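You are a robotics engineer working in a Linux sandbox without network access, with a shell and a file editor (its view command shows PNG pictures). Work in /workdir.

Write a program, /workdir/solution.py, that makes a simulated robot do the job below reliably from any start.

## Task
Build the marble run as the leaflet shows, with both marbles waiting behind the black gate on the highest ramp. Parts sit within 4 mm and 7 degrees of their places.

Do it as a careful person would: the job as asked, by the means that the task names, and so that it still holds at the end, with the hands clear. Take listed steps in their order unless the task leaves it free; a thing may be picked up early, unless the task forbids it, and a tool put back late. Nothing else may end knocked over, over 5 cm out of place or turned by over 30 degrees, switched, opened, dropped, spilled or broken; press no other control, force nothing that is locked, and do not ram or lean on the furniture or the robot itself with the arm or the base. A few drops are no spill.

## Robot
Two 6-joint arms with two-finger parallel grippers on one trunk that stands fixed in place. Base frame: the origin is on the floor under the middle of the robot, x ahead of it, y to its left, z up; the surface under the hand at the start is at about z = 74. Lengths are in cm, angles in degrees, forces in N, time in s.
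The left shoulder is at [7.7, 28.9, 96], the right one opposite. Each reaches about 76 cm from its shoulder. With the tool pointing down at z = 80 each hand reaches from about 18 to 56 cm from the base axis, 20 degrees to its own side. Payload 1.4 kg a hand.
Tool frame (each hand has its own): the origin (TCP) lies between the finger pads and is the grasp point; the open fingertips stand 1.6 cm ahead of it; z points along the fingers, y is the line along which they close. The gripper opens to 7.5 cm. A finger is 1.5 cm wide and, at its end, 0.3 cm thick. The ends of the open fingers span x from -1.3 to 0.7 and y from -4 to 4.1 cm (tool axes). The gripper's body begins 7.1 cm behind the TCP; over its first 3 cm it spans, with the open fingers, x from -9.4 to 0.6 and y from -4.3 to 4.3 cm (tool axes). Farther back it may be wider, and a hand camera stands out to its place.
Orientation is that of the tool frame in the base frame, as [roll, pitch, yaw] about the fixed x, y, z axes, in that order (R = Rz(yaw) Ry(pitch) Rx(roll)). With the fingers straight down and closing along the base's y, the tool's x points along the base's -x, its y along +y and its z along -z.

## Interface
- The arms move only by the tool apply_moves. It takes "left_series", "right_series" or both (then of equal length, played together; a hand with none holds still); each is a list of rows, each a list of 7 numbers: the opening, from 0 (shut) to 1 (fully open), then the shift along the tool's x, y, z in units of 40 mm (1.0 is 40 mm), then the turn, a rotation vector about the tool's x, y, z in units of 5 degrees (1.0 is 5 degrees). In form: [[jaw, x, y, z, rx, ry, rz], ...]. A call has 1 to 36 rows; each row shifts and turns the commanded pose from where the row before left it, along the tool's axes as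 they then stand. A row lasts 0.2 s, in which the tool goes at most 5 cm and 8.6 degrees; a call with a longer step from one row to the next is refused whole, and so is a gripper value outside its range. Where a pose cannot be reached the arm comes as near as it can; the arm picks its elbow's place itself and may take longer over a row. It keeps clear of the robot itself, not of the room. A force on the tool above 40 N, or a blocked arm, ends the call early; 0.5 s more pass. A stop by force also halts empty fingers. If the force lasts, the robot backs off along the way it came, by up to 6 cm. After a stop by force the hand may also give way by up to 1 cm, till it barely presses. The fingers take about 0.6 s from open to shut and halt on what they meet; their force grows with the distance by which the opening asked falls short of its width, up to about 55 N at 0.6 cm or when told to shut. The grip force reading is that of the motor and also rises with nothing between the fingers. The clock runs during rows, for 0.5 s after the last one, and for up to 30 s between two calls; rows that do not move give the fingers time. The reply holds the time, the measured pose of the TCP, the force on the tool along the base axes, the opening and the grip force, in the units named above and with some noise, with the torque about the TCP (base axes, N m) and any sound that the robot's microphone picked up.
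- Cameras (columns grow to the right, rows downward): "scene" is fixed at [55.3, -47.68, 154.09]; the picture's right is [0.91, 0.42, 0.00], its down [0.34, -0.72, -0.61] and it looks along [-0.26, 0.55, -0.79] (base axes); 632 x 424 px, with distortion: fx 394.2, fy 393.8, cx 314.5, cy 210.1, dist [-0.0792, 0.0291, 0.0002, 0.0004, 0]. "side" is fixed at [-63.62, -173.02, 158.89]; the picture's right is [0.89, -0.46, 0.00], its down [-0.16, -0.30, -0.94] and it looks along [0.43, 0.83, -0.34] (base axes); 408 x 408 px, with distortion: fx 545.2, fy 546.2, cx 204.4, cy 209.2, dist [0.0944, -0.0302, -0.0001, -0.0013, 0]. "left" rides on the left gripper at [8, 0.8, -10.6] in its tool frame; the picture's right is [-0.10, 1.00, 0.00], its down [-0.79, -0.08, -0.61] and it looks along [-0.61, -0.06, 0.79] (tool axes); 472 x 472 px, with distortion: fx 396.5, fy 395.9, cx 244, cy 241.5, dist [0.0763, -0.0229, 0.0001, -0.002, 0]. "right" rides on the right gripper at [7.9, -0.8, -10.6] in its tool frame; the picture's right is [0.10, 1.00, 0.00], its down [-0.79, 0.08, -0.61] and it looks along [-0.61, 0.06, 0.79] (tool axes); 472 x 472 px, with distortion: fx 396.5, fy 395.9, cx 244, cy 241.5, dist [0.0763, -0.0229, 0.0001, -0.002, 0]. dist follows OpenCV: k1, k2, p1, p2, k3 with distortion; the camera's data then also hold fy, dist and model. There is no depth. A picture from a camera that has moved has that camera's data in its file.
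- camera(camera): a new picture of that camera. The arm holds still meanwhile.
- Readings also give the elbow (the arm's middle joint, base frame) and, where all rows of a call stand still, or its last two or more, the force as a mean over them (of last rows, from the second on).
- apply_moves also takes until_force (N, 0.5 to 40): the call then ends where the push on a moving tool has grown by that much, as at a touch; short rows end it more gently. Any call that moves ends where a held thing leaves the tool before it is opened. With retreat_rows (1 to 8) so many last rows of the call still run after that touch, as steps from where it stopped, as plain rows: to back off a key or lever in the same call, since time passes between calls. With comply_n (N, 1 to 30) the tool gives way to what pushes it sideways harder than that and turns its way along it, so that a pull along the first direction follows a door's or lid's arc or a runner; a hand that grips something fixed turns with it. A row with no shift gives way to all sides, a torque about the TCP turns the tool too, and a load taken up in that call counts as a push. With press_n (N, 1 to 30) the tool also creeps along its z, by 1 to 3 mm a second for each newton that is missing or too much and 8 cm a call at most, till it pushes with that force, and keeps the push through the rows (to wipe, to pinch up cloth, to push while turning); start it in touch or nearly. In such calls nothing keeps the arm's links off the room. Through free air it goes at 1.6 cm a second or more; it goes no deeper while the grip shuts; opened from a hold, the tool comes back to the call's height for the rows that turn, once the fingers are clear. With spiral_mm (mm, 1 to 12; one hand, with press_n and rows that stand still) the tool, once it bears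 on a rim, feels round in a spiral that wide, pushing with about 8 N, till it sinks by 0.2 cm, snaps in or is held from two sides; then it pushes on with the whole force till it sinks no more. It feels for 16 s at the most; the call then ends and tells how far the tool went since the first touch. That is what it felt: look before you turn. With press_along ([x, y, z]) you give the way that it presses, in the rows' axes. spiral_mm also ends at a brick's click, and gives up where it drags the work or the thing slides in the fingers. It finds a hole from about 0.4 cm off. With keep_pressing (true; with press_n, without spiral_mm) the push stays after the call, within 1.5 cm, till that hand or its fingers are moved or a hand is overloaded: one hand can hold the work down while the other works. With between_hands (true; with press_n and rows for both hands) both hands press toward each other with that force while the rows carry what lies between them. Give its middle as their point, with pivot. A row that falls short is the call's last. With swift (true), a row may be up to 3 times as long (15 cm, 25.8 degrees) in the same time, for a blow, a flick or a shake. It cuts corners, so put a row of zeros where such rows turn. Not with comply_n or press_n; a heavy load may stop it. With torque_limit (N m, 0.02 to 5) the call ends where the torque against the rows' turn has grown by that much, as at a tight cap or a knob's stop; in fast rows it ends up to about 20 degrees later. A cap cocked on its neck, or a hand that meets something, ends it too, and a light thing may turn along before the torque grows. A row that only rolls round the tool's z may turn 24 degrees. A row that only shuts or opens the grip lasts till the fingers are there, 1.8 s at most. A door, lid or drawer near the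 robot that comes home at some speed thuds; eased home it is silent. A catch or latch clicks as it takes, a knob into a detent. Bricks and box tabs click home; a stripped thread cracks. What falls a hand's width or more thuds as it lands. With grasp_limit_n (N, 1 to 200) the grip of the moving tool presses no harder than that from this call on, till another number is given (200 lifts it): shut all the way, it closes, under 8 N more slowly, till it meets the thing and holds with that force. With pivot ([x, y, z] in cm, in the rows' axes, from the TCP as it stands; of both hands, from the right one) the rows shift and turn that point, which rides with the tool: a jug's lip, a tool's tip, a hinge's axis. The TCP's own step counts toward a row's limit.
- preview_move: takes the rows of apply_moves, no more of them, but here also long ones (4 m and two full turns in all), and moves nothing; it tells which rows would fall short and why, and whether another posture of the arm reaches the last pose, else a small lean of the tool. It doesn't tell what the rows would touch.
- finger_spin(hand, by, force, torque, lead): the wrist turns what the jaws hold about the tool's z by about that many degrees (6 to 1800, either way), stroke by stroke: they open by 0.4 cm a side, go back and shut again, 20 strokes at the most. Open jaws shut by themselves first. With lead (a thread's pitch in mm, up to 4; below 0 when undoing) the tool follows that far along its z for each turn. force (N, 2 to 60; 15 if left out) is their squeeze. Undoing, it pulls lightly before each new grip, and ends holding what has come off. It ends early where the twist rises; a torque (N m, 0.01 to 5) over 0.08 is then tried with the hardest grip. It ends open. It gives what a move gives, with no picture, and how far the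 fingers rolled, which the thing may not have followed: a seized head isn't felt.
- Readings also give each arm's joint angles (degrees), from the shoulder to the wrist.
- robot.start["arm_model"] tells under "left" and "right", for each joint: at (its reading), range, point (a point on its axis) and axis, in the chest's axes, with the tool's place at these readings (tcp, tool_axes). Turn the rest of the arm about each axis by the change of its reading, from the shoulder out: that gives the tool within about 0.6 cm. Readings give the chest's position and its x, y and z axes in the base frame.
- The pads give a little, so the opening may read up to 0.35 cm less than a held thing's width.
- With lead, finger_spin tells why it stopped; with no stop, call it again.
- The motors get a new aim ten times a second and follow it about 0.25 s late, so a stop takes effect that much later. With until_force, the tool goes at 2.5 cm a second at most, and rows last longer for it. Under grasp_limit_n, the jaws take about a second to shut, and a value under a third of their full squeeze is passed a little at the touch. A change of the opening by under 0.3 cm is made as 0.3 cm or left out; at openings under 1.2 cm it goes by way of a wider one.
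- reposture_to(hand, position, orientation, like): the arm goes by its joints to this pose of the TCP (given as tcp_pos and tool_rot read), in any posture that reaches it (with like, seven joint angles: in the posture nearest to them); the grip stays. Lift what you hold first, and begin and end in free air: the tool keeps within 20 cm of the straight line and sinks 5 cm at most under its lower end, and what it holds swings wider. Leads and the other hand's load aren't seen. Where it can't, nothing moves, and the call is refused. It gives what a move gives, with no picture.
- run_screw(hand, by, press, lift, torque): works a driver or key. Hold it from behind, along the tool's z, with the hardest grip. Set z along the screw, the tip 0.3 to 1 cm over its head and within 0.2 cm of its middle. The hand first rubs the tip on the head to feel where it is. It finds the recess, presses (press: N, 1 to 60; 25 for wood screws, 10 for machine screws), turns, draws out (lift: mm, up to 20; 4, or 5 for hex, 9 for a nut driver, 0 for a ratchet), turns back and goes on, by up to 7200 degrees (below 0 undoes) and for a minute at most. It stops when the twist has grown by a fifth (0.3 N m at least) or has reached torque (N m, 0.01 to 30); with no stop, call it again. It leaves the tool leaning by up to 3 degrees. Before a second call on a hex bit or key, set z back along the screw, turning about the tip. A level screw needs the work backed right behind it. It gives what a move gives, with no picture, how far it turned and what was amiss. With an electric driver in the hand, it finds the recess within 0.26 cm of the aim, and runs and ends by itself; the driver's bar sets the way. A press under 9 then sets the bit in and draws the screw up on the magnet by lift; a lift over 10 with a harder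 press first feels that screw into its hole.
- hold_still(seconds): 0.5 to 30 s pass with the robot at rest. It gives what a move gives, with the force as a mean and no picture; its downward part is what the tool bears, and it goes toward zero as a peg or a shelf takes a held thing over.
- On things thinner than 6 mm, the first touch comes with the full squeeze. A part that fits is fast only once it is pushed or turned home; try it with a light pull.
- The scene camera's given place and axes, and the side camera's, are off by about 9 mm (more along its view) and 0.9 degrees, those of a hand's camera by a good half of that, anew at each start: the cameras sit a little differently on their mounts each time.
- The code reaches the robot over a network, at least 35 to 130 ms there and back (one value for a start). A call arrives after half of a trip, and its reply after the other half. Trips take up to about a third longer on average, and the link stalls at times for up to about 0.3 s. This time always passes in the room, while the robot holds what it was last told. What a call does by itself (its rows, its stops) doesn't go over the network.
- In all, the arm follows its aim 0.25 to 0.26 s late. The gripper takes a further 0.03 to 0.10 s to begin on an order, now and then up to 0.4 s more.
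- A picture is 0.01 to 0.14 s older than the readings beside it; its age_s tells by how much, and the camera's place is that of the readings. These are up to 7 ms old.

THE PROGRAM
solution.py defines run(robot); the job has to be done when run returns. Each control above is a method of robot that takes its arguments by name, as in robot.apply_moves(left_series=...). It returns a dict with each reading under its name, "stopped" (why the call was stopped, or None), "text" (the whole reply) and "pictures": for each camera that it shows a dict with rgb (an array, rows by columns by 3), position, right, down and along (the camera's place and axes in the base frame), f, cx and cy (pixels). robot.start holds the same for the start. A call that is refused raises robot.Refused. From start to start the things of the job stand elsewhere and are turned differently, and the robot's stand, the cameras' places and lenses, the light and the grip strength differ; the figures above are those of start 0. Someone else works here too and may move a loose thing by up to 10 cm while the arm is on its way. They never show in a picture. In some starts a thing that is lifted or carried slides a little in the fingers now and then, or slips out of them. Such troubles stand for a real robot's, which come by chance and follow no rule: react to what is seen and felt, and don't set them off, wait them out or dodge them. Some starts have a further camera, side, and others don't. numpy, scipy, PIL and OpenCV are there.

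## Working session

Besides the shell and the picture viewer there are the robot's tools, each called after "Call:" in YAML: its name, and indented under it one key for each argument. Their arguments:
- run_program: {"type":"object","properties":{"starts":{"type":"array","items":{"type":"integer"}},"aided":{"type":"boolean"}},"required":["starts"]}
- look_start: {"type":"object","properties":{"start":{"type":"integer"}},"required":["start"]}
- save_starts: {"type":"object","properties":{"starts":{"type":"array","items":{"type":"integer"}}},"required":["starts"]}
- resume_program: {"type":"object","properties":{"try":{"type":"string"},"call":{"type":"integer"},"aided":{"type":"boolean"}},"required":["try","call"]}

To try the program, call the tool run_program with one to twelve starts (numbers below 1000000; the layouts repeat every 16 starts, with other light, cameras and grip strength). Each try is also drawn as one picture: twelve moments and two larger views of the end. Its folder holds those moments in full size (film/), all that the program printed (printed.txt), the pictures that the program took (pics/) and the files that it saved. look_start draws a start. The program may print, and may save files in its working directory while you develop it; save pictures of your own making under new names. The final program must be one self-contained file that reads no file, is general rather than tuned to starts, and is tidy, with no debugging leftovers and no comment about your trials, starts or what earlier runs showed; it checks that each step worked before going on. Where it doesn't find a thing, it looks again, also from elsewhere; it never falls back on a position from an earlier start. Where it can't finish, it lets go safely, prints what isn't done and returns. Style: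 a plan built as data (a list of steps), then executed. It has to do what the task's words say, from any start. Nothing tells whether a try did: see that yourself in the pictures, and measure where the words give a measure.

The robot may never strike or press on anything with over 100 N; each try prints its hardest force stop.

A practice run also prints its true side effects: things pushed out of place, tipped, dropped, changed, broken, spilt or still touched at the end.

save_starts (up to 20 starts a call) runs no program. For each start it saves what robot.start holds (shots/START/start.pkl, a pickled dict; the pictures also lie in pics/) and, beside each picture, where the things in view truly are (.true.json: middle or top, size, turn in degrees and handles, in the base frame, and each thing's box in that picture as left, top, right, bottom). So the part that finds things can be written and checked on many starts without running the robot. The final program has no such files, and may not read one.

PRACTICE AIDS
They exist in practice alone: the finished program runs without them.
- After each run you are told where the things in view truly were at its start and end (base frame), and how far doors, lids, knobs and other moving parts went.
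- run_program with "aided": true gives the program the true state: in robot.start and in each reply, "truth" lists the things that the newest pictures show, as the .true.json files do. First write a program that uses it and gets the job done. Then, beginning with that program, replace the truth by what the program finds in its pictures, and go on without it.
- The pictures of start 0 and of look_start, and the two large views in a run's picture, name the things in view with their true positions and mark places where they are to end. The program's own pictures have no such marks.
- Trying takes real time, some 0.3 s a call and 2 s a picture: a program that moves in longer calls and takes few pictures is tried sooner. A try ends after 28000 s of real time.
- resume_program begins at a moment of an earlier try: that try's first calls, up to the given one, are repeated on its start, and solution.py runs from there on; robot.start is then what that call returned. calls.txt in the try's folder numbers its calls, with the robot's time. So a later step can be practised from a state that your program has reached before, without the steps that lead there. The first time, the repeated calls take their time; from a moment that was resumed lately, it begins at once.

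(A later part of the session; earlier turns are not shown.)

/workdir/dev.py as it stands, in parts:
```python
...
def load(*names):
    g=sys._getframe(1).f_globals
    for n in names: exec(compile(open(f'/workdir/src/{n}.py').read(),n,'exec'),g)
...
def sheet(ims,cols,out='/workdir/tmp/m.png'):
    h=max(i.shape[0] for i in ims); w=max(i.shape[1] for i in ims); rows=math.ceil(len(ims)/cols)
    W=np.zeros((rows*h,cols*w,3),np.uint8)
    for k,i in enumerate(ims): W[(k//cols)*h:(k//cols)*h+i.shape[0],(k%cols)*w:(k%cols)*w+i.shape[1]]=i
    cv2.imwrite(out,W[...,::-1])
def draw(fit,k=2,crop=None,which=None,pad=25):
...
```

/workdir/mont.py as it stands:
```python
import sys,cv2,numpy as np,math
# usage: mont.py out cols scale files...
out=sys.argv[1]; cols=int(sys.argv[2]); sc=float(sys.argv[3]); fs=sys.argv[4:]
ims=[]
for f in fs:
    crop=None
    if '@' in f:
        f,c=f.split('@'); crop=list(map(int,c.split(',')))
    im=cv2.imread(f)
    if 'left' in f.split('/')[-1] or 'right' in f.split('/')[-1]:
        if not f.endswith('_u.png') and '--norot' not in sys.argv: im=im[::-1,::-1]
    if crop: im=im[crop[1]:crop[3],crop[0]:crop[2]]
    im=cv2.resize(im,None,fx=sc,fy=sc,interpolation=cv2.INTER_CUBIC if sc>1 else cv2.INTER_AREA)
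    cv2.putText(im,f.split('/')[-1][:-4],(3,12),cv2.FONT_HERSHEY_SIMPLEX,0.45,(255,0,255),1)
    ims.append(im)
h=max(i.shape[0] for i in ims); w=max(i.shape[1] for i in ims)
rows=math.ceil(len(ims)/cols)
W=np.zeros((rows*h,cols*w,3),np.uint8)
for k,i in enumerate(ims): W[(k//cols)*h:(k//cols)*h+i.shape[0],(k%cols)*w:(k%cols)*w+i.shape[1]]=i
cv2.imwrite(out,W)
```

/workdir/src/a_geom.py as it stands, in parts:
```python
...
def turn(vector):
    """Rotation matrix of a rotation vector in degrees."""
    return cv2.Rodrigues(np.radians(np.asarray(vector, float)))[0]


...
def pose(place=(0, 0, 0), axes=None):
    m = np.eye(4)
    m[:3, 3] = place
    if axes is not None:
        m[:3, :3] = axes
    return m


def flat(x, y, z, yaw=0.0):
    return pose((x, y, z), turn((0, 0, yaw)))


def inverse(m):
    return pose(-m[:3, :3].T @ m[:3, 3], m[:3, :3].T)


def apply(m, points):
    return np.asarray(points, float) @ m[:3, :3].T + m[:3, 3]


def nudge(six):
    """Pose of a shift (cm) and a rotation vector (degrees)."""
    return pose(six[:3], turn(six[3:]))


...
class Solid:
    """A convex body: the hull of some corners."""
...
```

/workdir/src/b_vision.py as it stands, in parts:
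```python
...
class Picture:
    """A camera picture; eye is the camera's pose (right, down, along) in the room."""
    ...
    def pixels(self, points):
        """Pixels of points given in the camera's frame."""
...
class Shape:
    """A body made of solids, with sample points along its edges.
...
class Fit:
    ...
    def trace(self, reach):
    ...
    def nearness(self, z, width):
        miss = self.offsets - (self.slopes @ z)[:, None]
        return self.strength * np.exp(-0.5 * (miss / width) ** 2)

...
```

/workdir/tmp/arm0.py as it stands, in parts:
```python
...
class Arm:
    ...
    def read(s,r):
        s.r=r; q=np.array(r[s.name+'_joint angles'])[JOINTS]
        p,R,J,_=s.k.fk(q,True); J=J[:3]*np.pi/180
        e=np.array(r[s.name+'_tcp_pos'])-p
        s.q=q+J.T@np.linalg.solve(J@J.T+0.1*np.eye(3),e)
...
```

Call:
run_program:
  starts: [0]
  aided: true

```text
start 0: the program ran to its end; ended at 113 s after 105 calls; force stops 0; side effects: mr ramp3 is still touched; picture: runs/008_start0/film.png
truly, at the start (base frame, cm): marble run base middle [41.3, -2.3, 75.5], turned -94.0 degrees; catch cup middle [31.9, -22.5, 76.3], turned -93.0 degrees; red post middle [45.4, -22.8, 83.2], turned -93.0 degrees; wooden ramp middle [24.0, 22.4, 78.4], turned -71.0 degrees; yellow post middle [45.0, -30.3, 81.4], turned -93.0 degrees; wooden ramp middle [30.1, 24.5, 78.4], turned -71.0 degrees; green post middle [39.4, -22.4, 79.6], turned -93.0 degrees; wooden ramp middle [36.1, 26.6, 78.4], turned -71.0 degrees; blue post middle [35.7, -30.2, 77.8], turned 119.0 degrees; wooden ramp middle [43.7, 23.7, 78.1], turned -68.0 degrees; start gate middle [31.5, -30.5, 76.7], turned -93.0 degrees; glass marble middle [21.9, -11.6, 75.2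], turned 93.0 degrees; glass marble middle [24.3, -28.1, 76.3], turned -93.0 degrees; ramp board middle [32.3, 25.3, 75.6], turned -71.0 degrees; post board middle [34.2, -26.2, 75.1], turned -93.0 degrees; marble run leaflet middle [66.9, 4.3, 87.3], turned -95.0 degrees
truly, at the end (base frame, cm): marble run base middle [41.3, -2.3, 75.5], turned -94.0 degrees; catch cup middle [31.9, -22.5, 76.3], turned -93.0 degrees; red post middle [45.4, -22.8, 83.2], turned -93.0 degrees; wooden ramp middle [23.8, 22.3, 78.4], turned -71.0 degrees; yellow post middle [45.0, -30.3, 81.4], turned -93.0 degrees; wooden ramp middle [29.9, 24.4, 78.4], turned -71.0 degrees; green post middle [39.4, -22.4, 79.6], turned -93.0 degrees; wooden ramp middle [31.9, 14.4, 99.1], turned -42.0 degrees; blue post middle [35.7, -30.2, 77.8], turned 119.0 degrees; wooden ramp middle [43.5, 23.6, 78.1], turned -68.0 degrees; start gate middle [31.5, -30.5, 76.7], turned -93.0 degrees; glass marble middle [21.9, -11.6, 75.2], turned 93.0 degrees; glass marble middle [24.3, -28.1, 76.3], turned -93.0 degrees; post board middle [34.2, -26.2, 75.1], turned -93.0 degrees; ramp board middle [32.1, 25.2, 75.6], turned -71.0 degrees; marble run leaflet middle [66.9, 4.3, 87.3], turned -95.0 degrees
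eft 0.6 4.5
left 0.4 3.01
left 0.2 1.5
left 0 0.0
left 0 0 [-0.11 -0.17  0.16 -0.48 -0.19 -0.07] [ 0.32  2.11 -2.05  1.57 -0.48 -0.83]
left 0 1 [-0.06  0.27 -0.02  0.45  0.46 -0.06] [-0.17  1.37 -1.01  0.42  0.73 -0.56]
left 0 2 [-0.23  0.06  0.03  0.2   0.28  0.07] [ 0.31 -1.09  0.15 -0.72  0.81  0.62]
left 0 3 [-0.13  0.31  0.01  0.6   0.62  0.15] [-0.16  1.34 -0.77  0.15  0.72 -0.76]
no line [40.25 -3.31 85.31]
left 1 0 [ 0.67  2.42 -2.72  0.62  0.59  5.54] [-0.16  1.34 -0.77  0.15  0.72 -0.76]
no line [40.25 -3.31 85.31]
left 1 1 [ 0.67  2.42 -2.72  0.62  0.59  5.54] [-0.16  1.34 -0.77  0.15  0.72 -0.76]
no line [40.25 -3.31 85.31]
left 1 2 [ 0.67  2.42 -2.72  0.62  0.59  5.54] [-0.16  1.34 -0.77  0.15  0.72 -0.76]
no line [40.25 -3.31 85.31]
left 1 3 [ 0.67  2.42 -2.72  0.62  0.59  5.54] [-0.16  1.34 -0.77  0.15  0.72 -0.76]
no line [41.2  -4.89 85.01]
left 2 0 [-0.28  4.   -2.43  0.62  0.6   4.26] [-0.16  1.34 -0.77  0.15  0.72 -0.76]
no line [41.2  -4.89 85.01]
left 2 1 [-0.28  4.   -2.43  0.62  0.6   4.26] [-0.16  1.34 -0.77  0.15  0.72 -0.76]
no line [41.2  -4.89 85.01]
left 2 2 [-0.28  4.   -2.43  0.62  0.6   4.26] [-0.16  1.34 -0.77  0.15  0.72 -0.76]
no line [41.2  -4.89 85.01]
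left 2 3 [-0.28  4.   -2.43  0.62  0.6   4.26] [-0.16  1.34 -0.77  0.15  0.72 -0.76]
left 3 0 [-0.25 -0.08  0.08  0.33  0.   -0.22] [ 0.05 -1.26 -1.43  0.95  0.53 -0.91]
left 3 1 [ 0.29 -0.38 -0.11 -0.68 -0.84 -0.2 ] [-0.46  1.54 -1.1   0.32 -0.81 -0.76]
left 3 2 [-0.2   0.14  0.05  0.24  0.5   0.17] [-0.3  -1.36  0.68  0.69 -0.6   0.66]
left 3 3 [ 0.19 -0.09 -0.12 -0.2  -0.3  -0.02] [-0.28  1.39 -0.94 -0.39  0.73 -0.77]
left 4 0 [-0.27  0.17 -0.09  0.49  0.3  -0.21] [ 0.13  2.07 -2.38  1.17  0.63  0.87]
left 4 1 [ 0.09 -0.02  0.24 -0.13 -0.03  0.45] [-0.22  1.57 -0.62  0.39 -0.69  0.46]
left 4 2 [-0.06 -0.03  0.18 -0.09 -0.18 -0.18] [ 0.11 -0.89  0.19 -0.44  0.72 -0.76]
left 4 3 [-0.01  0.24 -0.06  0.57  0.25  0.48] [-0.18  1.41 -0.69  0.38  0.54  0.47]
no line [42.   -3.88 83.94]
left 5 0 [-2.47  0.73 -1.19  0.55  0.29 -6.7 ] [-0.18  1.41 -0.69  0.38  0.54  0.47]
no line [42.   -3.88 83.94]
left 5 1 [-2.47  0.73 -1.19  0.55  0.29 -6.7 ] [-0.18  1.41 -0.69  0.38  0.54  0.47]
no line [42.   -3.88 83.94]
left 5 2 [-2.47  0.73 -1.19  0.55  0.29 -6.7 ] [-0.18  1.41 -0.69  0.38  0.54  0.47]
no line [42.   -3.88 83.94]
left 5 3 [-2.47  0.73 -1.19  0.55  0.29 -6.7 ] [-0.18  1.41 -0.69  0.38  0.54  0.47]
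no line [36. -3. 96.]
[-0.25 -0.04 -0.27  0.22  0.42  0.04]
grip 3.7 55.1
```

```bash
cd /workdir; D=$(ls -d runs/*_start0 | tail -1); echo $D; head -38 $D/printed.txt; P=$D/pics; python3 mont.py tmp/m.png 4 0.75 $(ls $P/*right.png | tail -6) $(ls $P/*left.png | tail -10 | head -6)
```

```text
runs/008_start0
no line [36. -3. 96.]
right 1 7.5
right 0.8 6.0
right 0.6 4.5
right 0.4 3.01
right 0.2 1.5
right 0 0.0
right 0 0 [-0.18  0.16  0.22  0.13 -0.3   0.14] [ 0.2   2.05 -1.89  1.27  0.7  -0.95]
right 0 1 [-0.03 -0.02  0.16  0.12 -0.01  0.  ] [-0.44  1.93 -1.61  1.01 -0.62 -0.81]
right 0 2 [ 0.04 -0.09  0.13 -0.08 -0.17  0.18] [-0.44  1.89 -1.61  1.04  0.61 -0.62]
right 0 3 [ 0.03 -0.01  0.1   0.05  0.11 -0.05] [-0.4   1.52 -0.98  0.66 -0.6   0.82]
right 1 0 [ 0.25  0.05  0.53  0.48 -0.97  0.11] [-0.42 -1.12  0.6  -0.4   0.58  0.96]
right 1 1 [-0.18  0.16  0.02  0.03  0.12  0.12] [ 0.14  1.65 -1.43  0.95 -0.61  0.73]
right 1 2 [ 0.15  0.03 -0.    0.1  -0.29  0.02] [-0.41  1.6  -1.3  -0.57  0.69 -0.78]
right 1 3 [-0.35  0.03 -0.16 -0.2   0.42  0.12] [ 0.14  1.77  0.03  1.15 -0.62  0.73]
right 2 0 [ 0.09 -0.33 -0.28 -0.45  0.   -0.42] [-0.15 -1.74  0.23 -0.44  0.41 -0.96]
right 2 1 [-0.05 -0.01 -0.06 -0.05  0.23  0.31] [ 0.38 -1.8  -1.3   0.86 -0.62 -0.6 ]
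right 2 2 [ 0.   -0.03 -0.09 -0.19 -0.06  0.13] [ 0.35 -1.7   0.63 -0.68  0.59  0.95]
right 2 3 [ 0.12 -0.11  0.1   0.02  0.13 -0.49] [-0.06 -1.8  -0.89  0.58 -0.62  0.65]
right 3 0 [ 0.01  0.26 -0.35 -0.3   0.07  0.3 ] [ 0.07  0.58 -0.27 -1.11  0.59  0.84]
right 3 1 [ 0.09  0.13 -0.34 -0.08  0.12 -0.08] [-0.38 -2.45  1.46 -0.96 -0.7   0.74]
right 3 2 [ 0.01 -0.04 -0.31 -0.35  0.14  0.1 ] [-0.36 -2.49  1.27 -0.94  0.59 -0.81]
right 3 3 [-0.12 -0.07 -0.28 -0.26  0.33 -0.  ] [-0.35 -2.24  0.83 -0.85 -0.71  0.83]
right 4 0 [-0.13 -0.07 -0.19 -0.65  0.34 -0.03] [-0.46 -2.45  1.39 -1.44  0.48  0.7 ]
right 4 1 [-0.08 -0.03 -0.19 -0.09  0.25  0.16] [-0.4  -2.35  1.05 -1.04 -0.63 -0.75]
right 4 2 [-0.1  -0.08 -0.05 -0.35  0.17 -0.24] [-0.41 -2.22 -0.99  0.8   0.61  0.59]
right 4 3 [ 0.14  0.17  0.07  0.33 -0.24 -0.05] [-0.39 -2.24 -0.57 -1.03 -0.59 -0.96]
right 5 0 [ 0.02 -0.12  0.07 -0.33 -0.16 -0.14] [-0.36  1.33 -1.02  0.92  0.41 -1.01]
right 5 1 [ 0.39  0.22  0.23  0.46 -0.75  0.27] [-0.37  1.12 -0.03 -1.04 -0.78 -0.66]
right 5 2 [-0.15 -0.14  0.09 -0.22  0.33 -0.17] [-0.33 -2.04  1.1   0.56 -0.7   0.74]
right 5 3 [ 0.17  0.24 -0.04  0.15 -0.69  0.42] [ 0.03  1.24 -0.9  -0.52  0.5  -0.75]
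no line [36. -3. 96.]
no line [36. -3. 96.]
no line [41. -3. 83.]
left 1 7.5
left 0.8 6.0
left 0.6 4.5
left 0.4 3.01
```

View /workdir/tmp/m.png

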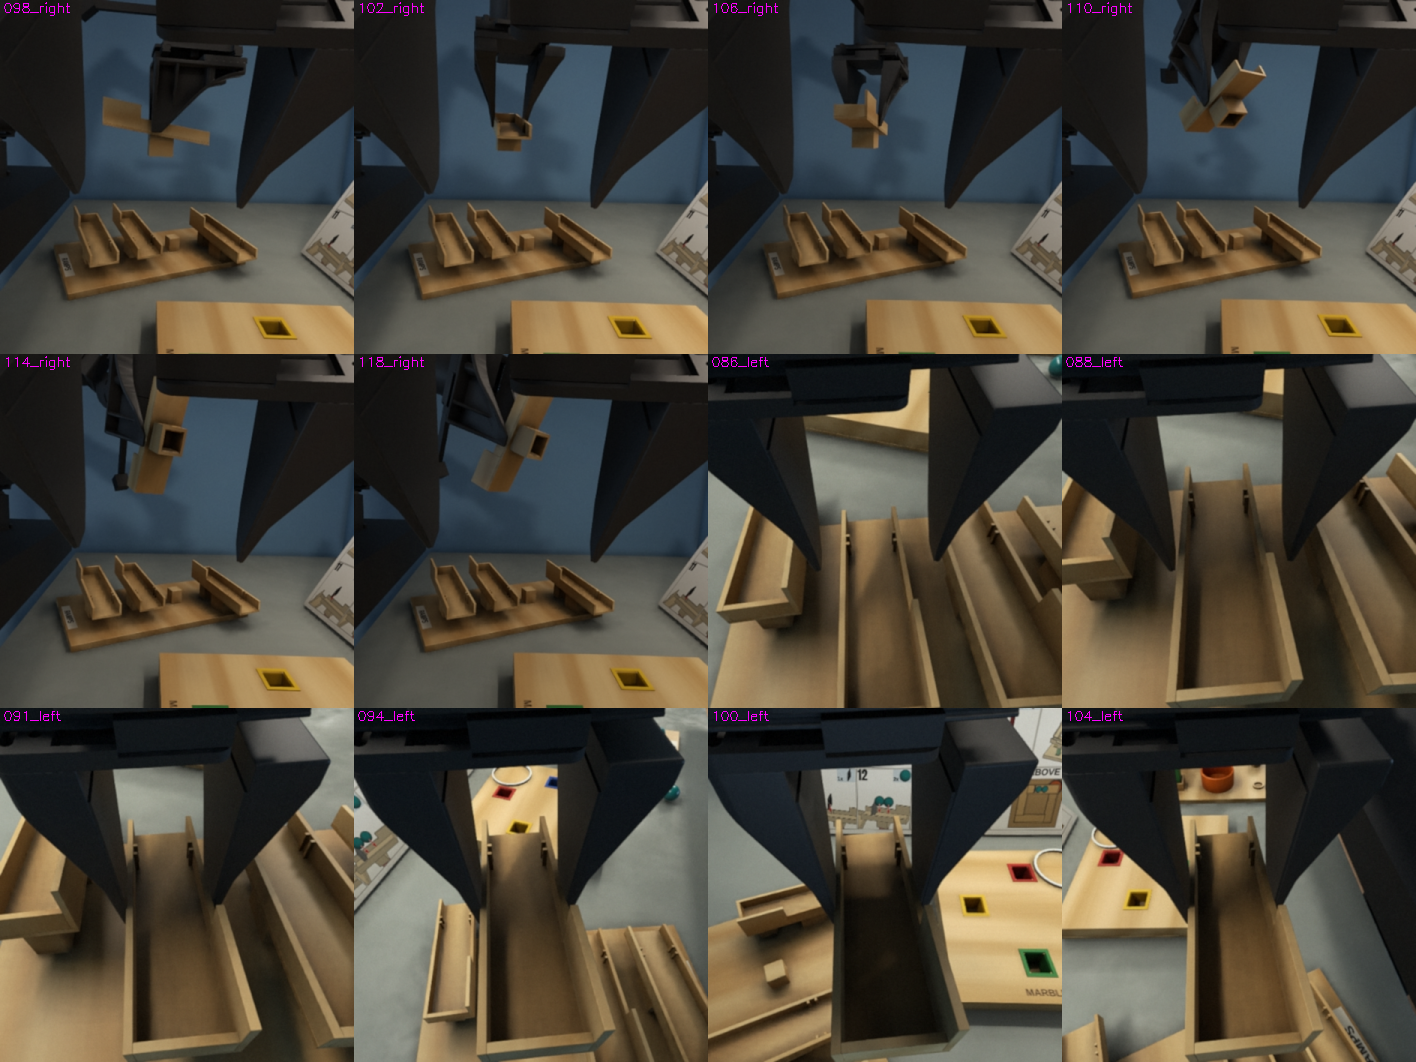

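```bash
cd /workdir; P=runs/008_start0/pics; python3 mont.py tmp/m.png 3 2.2 $P/098_right.png@120,30,340,230 $P/110_right.png@90,30,310,230 $P/114_right.png@100,10,320,210 $P/102_right.png@100,20,320,220  $P/106_right.png@100,20,320,220 $P/098_right.png@140,230,360,430; python3 - <<'EOF'
import cv2,numpy as np
im=cv2.imread('/workdir/tmp/m.png').astype(np.float32)
cv2.imwrite('/workdir/tmp/m.png',np.clip(255*(im/170)**0.7,0,255).astype(np.uint8))
EOF
```

```text
(no output)
```

View /workdir/tmp/m.png

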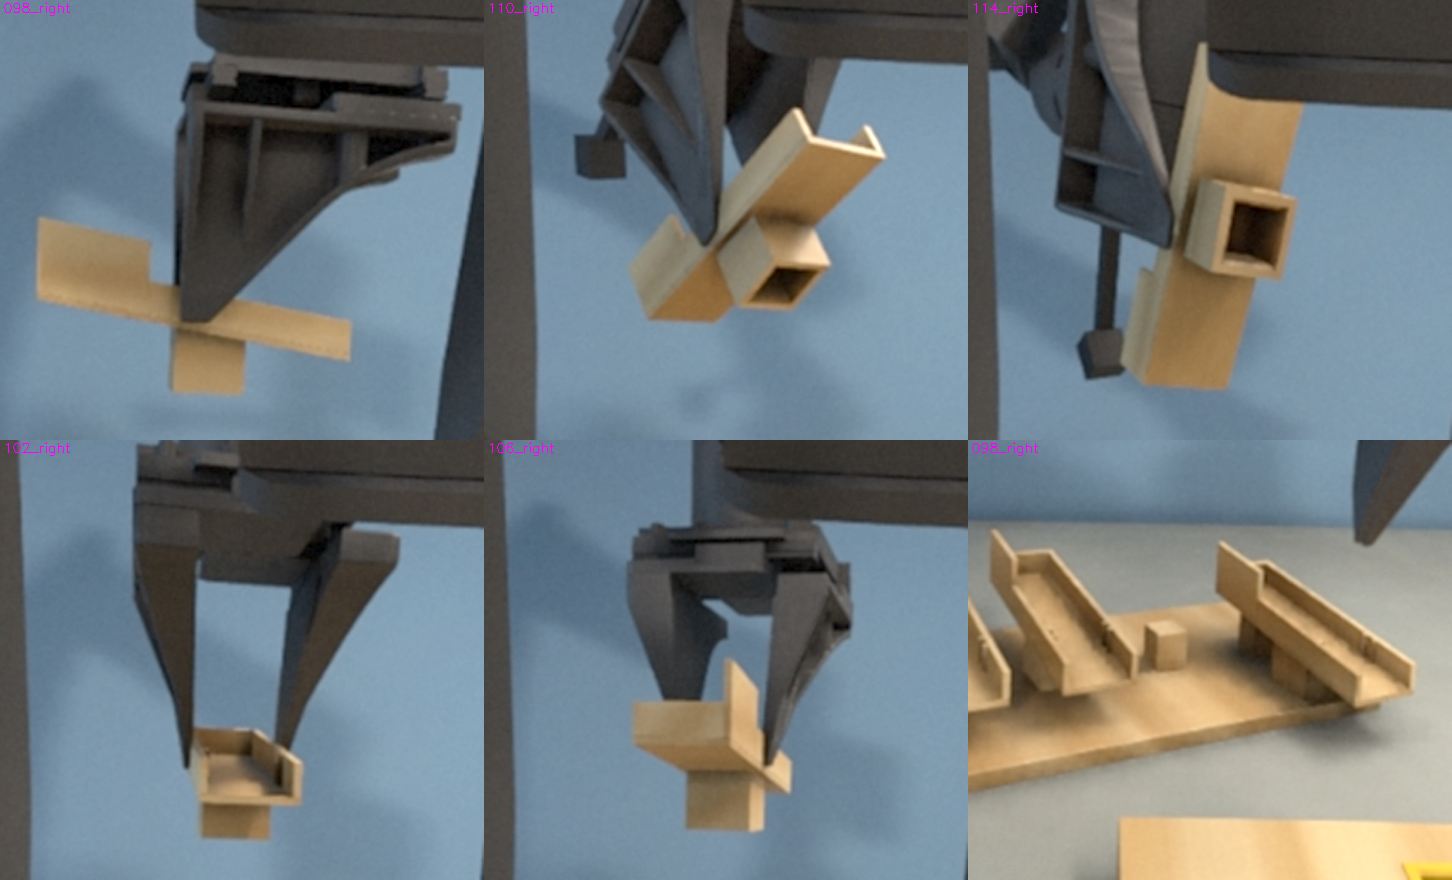

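```bash
cd /workdir; cat > tmp/shapefit.py <<'EOF'
# joint fit of shape parameters and per-picture poses
def locate(shape,pts):
    E=[]
    for k,s in enumerate(shape.solids):
        on=np.abs(s.corners@s.normals.T+s.offsets)<1e-3
        for i,j in itertools.combinations(range(len(s.corners)),2):
            if (on[i]&on[j]).sum()==2: E.append((k,i,j))
    A=np.array([shape.solids[k].corners[i] for k,i,j in E]); B=np.array([shape.solids[k].corners[j] for k,i,j in E])
    t=np.clip(((pts[:,None]-A)*(B-A)).sum(2)/((B-A)**2).sum(1),0,1)
    d=np.linalg.norm(A+t[...,None]*(B-A)-pts[:,None],axis=2); e=d.argmin(1)
    return np.array(E)[e],t[np.arange(len(pts)),e]
def refine(corners,make,P,free,obs,rounds=4,sig=0.3,reach=(5,4,3,3,3,3,3,3)):
    P=dict(P); P0=dict(P)
    for rd in range(rounds):
        sh=make(P); data=[]
        for o in obs:
            pic,seen,hid=o[:3]
            f=Fit([(pic,sh,hid)],lambda x:[seen@nudge(x)],[.15,.15,.15,1,1,1],tries=300); o[1]=f.seen(f.x)[0]
            if not f.trace(reach[rd]): continue
            ol=f.outlines[0]; near=f.nearness(np.zeros(6),reach[rd]/2); k=near.argmax(1); w=near.max(1)
            off=f.offsets[np.arange(len(k)),k]; ok=w>0.3
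            e,t=locate(sh,ol.points[ok]); data.append((o,e,t,(ol.pixels+off[:,None]*ol.normals)[ok],ol.normals[ok],(w*ol.weights)[ok],f.match))
        def res(x):
            Q=dict(P); Q.update({k:P[k]+x[i] for i,k in enumerate(free)}); C=np.array(corners(Q)); r=[]
            for n,(o,e,t,px,nr,w,_) in enumerate(data):
                pts=C[e[:,0],e[:,1]]*(1-t[:,None])+C[e[:,0],e[:,2]]*t[:,None]
                r.append(((o[0].pixels(apply(o[1]@nudge(x[len(free)+6*n:len(free)+6*n+6]),pts))-px)*nr).sum(1)*w)
            return np.r_[np.concatenate(r),[(Q[k]-P0[k])/sig for k in free]]
        s=optimize.least_squares(res,np.zeros(len(free)+6*len(data)),loss='cauchy',f_scale=0.5,max_nfev=8)
        for i,k in enumerate(free): P[k]+=s.x[i]
        for n,d in enumerate(data): d[0][1]=d[0][1]@nudge(s.x[len(free)+6*n:len(free)+6*n+6])
        print({k:round(float(P[k]),3) for k in free},np.round([d[-1] for d in data],2))
    return P
EOF
cat > tmp/r1.py <<'EOF'
import sys; sys.path.insert(0,'/workdir')
from dev import *
load('a_geom','b_vision'); exec(open('tmp/shapefit.py').read())
P=dict(slope=8,z0=2.45,hi=-6.9,lo=5.55,w=1.9,t=0.3,fl=0.3,h=1.6,g=3.2,gl=4.4,rib=3.3,gap=0.55,rw=0.2,rd=0.2,rh=1.6,c=1.45,shear=0.0,et=0.3,eh=1.6)
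def corners(p):
    F=pose((0,0,p['z0']),turn((0,p['slope'],0))); F[:3,:3]=F[:3,:3]@np.array([[1,0,p['shear']],[0,1,0],[0,0,1]])
    w,t=p['w'],p['t']
    B=[((p['hi'],p['lo']),(-w,w),(0,p['fl'])),((p['hi'],p['lo']),(w-t,w),(0,p['h'])),((p['hi'],p['lo']),(-w,t-w),(0,p['h'])),
       ((p['hi'],p['hi']+p['gl']),(-w,t-w),(0,p['g'])),((p['hi'],p['hi']+p['et']),(-w,w),(0,p['h']))]
    for sx in (-1,1):
        for sy in (-1,1):
            B.append(((p['rib']+sx*p['gap']/2,p['rib']+sx*(p['gap']/2+p['rw'])),(sy*(w-t),sy*(w-t-p['rd'])),(p['fl'],p['rh'])))
    C=[apply(F,np.array(list(itertools.product(*b)),float)) for b in B]
    c=p['c']; K=np.array(list(itertools.product((-c,c),(-c,c),(0,1))),float); K[:,2]*=p['z0']-K[:,0]*math.tan(math.radians(p['slope']))
    return C+[K]
def make(p): return Shape([Solid(c) for c in corners(p)],'wood')
sh=make(P); print(len(sh.rows))
obs=[];ims=[]
# picture poses from readings with a 4 degree pitch guess
L=pickle.load(open('runs/006_start0/log.pkl','rb'))
W=flat(43.7,23.7,74.9,-68)@pose((0.6,0,0))
for tag,c,r,rd in L:
    if c!='left': continue
    p=Picture(r['pictures'][c]); p.eye[:3,:3]=turn((-0.3,-4.3,-2))@p.eye[:3,:3]
    E=inverse(p.eye)@W
    if E[2,3]>26: continue
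    f=Fit([(p,sh,[])],lambda x:[E@nudge(x)],[.8,.8,.6,1.5,1.5,2],tries=4000); print(round(f.match,2),f.count,f.x)
    obs.append([p,f.seen(f.x)[0],[]]); ims+=draw(f,2,True,pad=10)
L=pickle.load(open('runs/008_start0/log.pkl','rb'))
G=inverse(pose((36.1-.25,26.6-.04,79.8-.27),turn((0,0,-71))@np.diag([-1.,1,-1])))@flat(36.1,26.6,75.2,-71)@pose((0.6,0,0))
for tag,c,d,arms,_ in L:
    if tag=='show' and c=='right':
        p=Picture(d); p.eye=arms['right'][2]@nudge(np.array([7.91,-0.84,-10.69,-30.59,-27.76,80.99]))@nudge(np.array([-0.42,-0.11,-0.28,-0.03,-0.46,-0.22]))
        E=inverse(p.eye)@arms['left'][2]@G
        f=Fit([(p,sh,[])],lambda x:[E@nudge(x)],[.8,.8,.8,2,2,2],tries=4000); print(round(f.match,2),f.count,f.x)
        obs.append([p,f.seen(f.x)[0],[]]); ims+=draw(f,2,True,pad=10)
sheet([i[:400,:480] for i in ims],4)
pickle.dump([(o[0].__dict__,o[1]) for o in obs],open('tmp/robs.pkl','wb'))
EOF
python3 tmp/r1.py
```

```text
836
0.6 475 [ 0.3   0.39  0.31  0.57 -0.73 -0.51]
0.57 477 [ 0.11  0.76 -0.34  1.44 -0.89 -0.7 ]
0.65 474 [ 0.22  1.33 -0.94  4.28 -3.83 -1.96]
0.76 461 [ 1.11  0.89  0.   -0.61 -1.37 -0.7 ]
0.64 314 [-0.27  0.46 -0.28  0.12 -1.3  -0.56]
0.62 408 [ 0.17 -0.4  -0.25 -1.16 -2.5  -1.03]
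0.66 505 [ 0.24 -0.46 -0.1  -0.48 -2.56 -1.21]
0.56 487 [ 0.49  0.71 -0.04  0.66 -0.96 -0.45]
0.62 464 [ 0.15  0.25  0.29  0.03 -1.44 -0.89]
0.69 384 [-0.3  -0.46  0.23 -0.78 -1.23 -3.06]
0.44 206 [-0.69 -0.53  0.31  0.96  0.75 -0.44]
0.69 424 [-0.39 -0.09  0.59 -1.69  0.65  0.91]
0.48 456 [ 0.91 -1.22  0.17  2.51  0.31  1.14]
0.43 472 [ 0.96 -1.05 -0.03  0.98 -0.47  0.42]
0.38 472 [-0.14 -0.21  1.12  0.34  2.05 -0.53]
```

View /workdir/tmp/m.png

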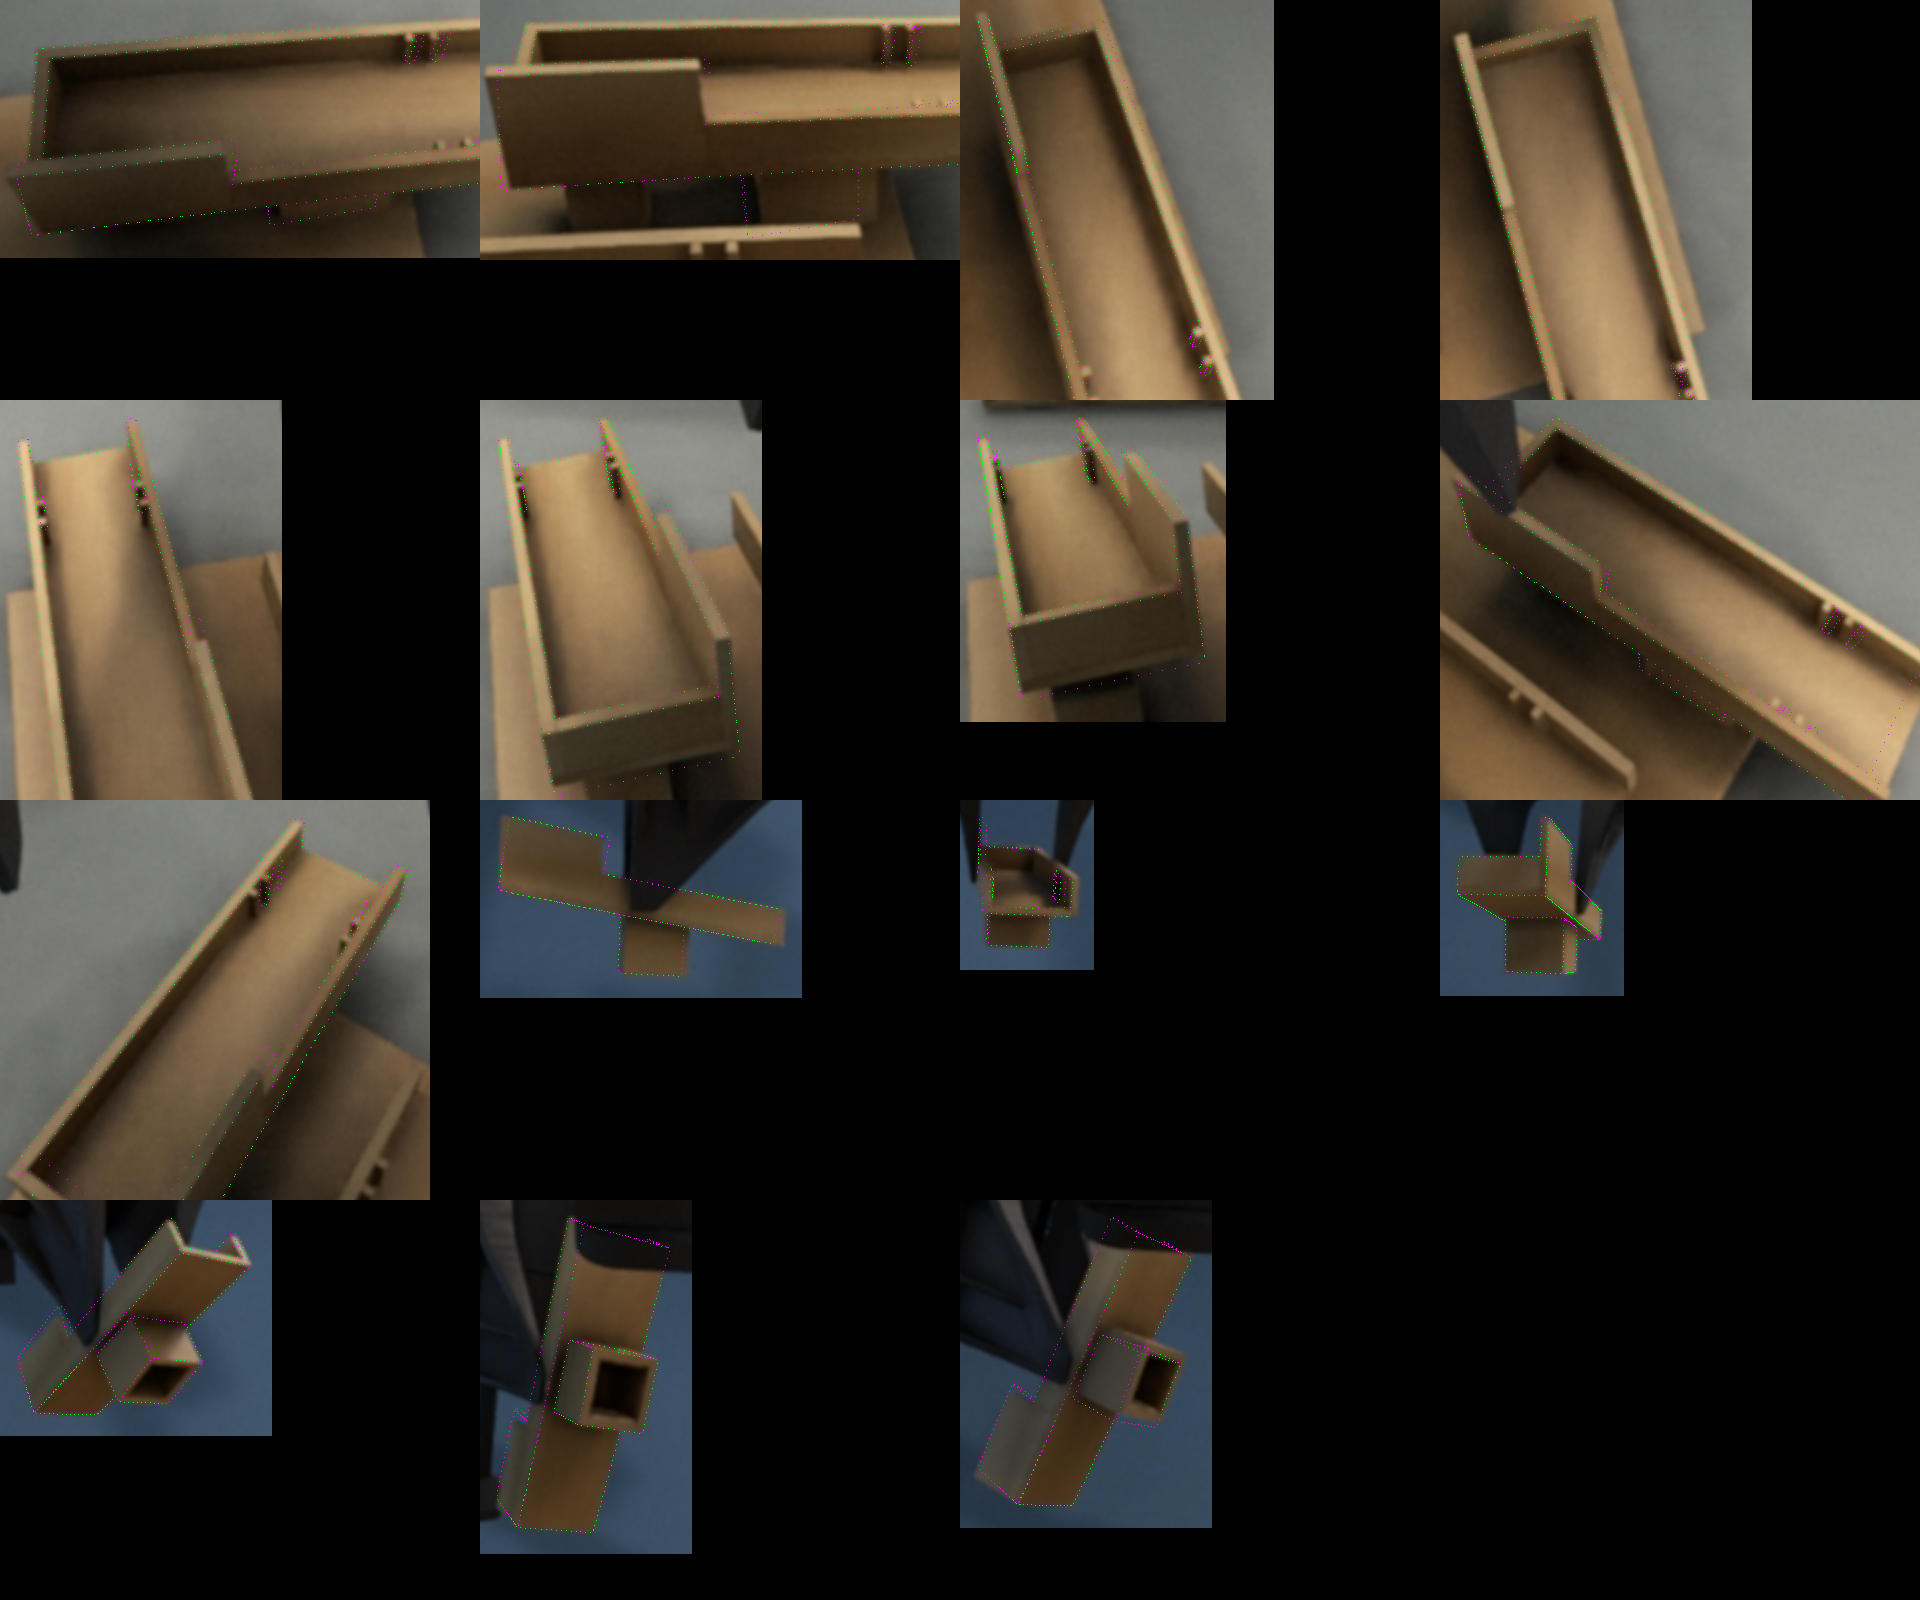

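```bash
cd /workdir; python3 - <<'EOF'
s=open('tmp/r1.py').read()
s=s.replace("for c in corners(p)],'wood')","for c in corners(p)],'')").replace("gl=4.4,rib=3.3","gl=4.25,rib=3.15").replace("hi=-6.9,lo=5.55","hi=-7.05,lo=5.4")
s=s.replace("sheet([i[:400,:480] for i in ims],4)","""
free=['slope','z0','hi','lo','t','fl','h','g','gl','rib','gap','rw','rd','rh','c','et','shear']
P=refine(corners,make,P,free,obs,rounds=6)
C=np.concatenate(corners(P)); print(C.min(0),C.max(0),C.max(0)-C.min(0),(C.max(0)+C.min(0))/2)
sh=make(P); ims=[]
for p,E,h in obs:
    f=Fit([(p,sh,[])],lambda x:[E@nudge(x)],[.1,.1,.1,1,1,1],tries=0); ims+=draw(f,3,True,pad=6)
sheet([ims[1][:400],ims[0][:400],ims[10]],1)
""")
open('tmp/r1.py','w').write(s)
EOF
time python3 tmp/r1.py | tail -8
```

```text
0.56 472 [ 0.27 -0.76  0.55  1.28  1.68 -0.32]
{'slope': 7.892, 'z0': 2.462, 'hi': -7.037, 'lo': 5.511, 't': 0.3, 'fl': 0.306, 'h': 1.611, 'g': 3.149, 'gl': 4.358, 'rib': 3.101, 'gap': 0.433, 'rw': 0.224, 'rd': 0.227, 'rh': 1.669, 'c': 1.464, 'et': 0.302, 'shear': -0.098} [0.6  0.58 0.65 0.76 0.67 0.63 0.68 0.58 0.63 0.73 0.58 0.74 0.62 0.6  0.56]
{'slope': 7.996, 'z0': 2.444, 'hi': -6.999, 'lo': 5.507, 't': 0.302, 'fl': 0.297, 'h': 1.589, 'g': 3.096, 'gl': 4.36, 'rib': 3.129, 'gap': 0.398, 'rw': 0.247, 'rd': 0.23, 'rh': 1.62, 'c': 1.463, 'et': 0.296, 'shear': -0.128} [0.65 0.65 0.62 0.8  0.68 0.69 0.73 0.62 0.69 0.78 0.57 0.75 0.65 0.63 0.62]
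{'slope': 7.956, 'z0': 2.44, 'hi': -7.001, 'lo': 5.499, 't': 0.301, 'fl': 0.317, 'h': 1.586, 'g': 3.089, 'gl': 4.355, 'rib': 3.142, 'gap': 0.364, 'rw': 0.274, 'rd': 0.233, 'rh': 1.599, 'c': 1.463, 'et': 0.297, 'shear': -0.131} [0.66 0.67 0.61 0.8  0.68 0.74 0.78 0.6  0.69 0.79 0.57 0.74 0.65 0.65 0.62]
{'slope': 7.953, 'z0': 2.437, 'hi': -6.999, 'lo': 5.496, 't': 0.301, 'fl': 0.327, 'h': 1.583, 'g': 3.085, 'gl': 4.35, 'rib': 3.135, 'gap': 0.345, 'rw': 0.284, 'rd': 0.235, 'rh': 1.618, 'c': 1.462, 'et': 0.297, 'shear': -0.132} [0.67 0.68 0.61 0.81 0.69 0.75 0.79 0.6  0.69 0.79 0.57 0.75 0.65 0.65 0.64]
{'slope': 7.958, 'z0': 2.435, 'hi': -6.996, 'lo': 5.495, 't': 0.301, 'fl': 0.33, 'h': 1.583, 'g': 3.083, 'gl': 4.347, 'rib': 3.124, 'gap': 0.314, 'rw': 0.301, 'rd': 0.238, 'rh': 1.6, 'c': 1.461, 'et': 0.298, 'shear': -0.132} [0.66 0.67 0.61 0.8  0.69 0.75 0.79 0.6  0.69 0.79 0.57 0.74 0.65 0.65 0.64]
{'slope': 7.957, 'z0': 2.434, 'hi': -6.995, 'lo': 5.495, 't': 0.301, 'fl': 0.339, 'h': 1.581, 'g': 3.082, 'gl': 4.346, 'rib': 3.124, 'gap': 0.312, 'rw': 0.314, 'rd': 0.238, 'rh': 1.618, 'c': 1.461, 'et': 0.298, 'shear': -0.132} [0.66 0.68 0.61 0.8  0.69 0.75 0.79 0.6  0.69 0.79 0.56 0.74 0.65 0.65 0.64]
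[-6.93 -1.9   0.  ] [5.45 1.9  6.51] [12.38  3.8   6.51] [-0.74  0.    3.26]
real	0m25.154s
user	0m35.762s
sys	0m0.414s
```

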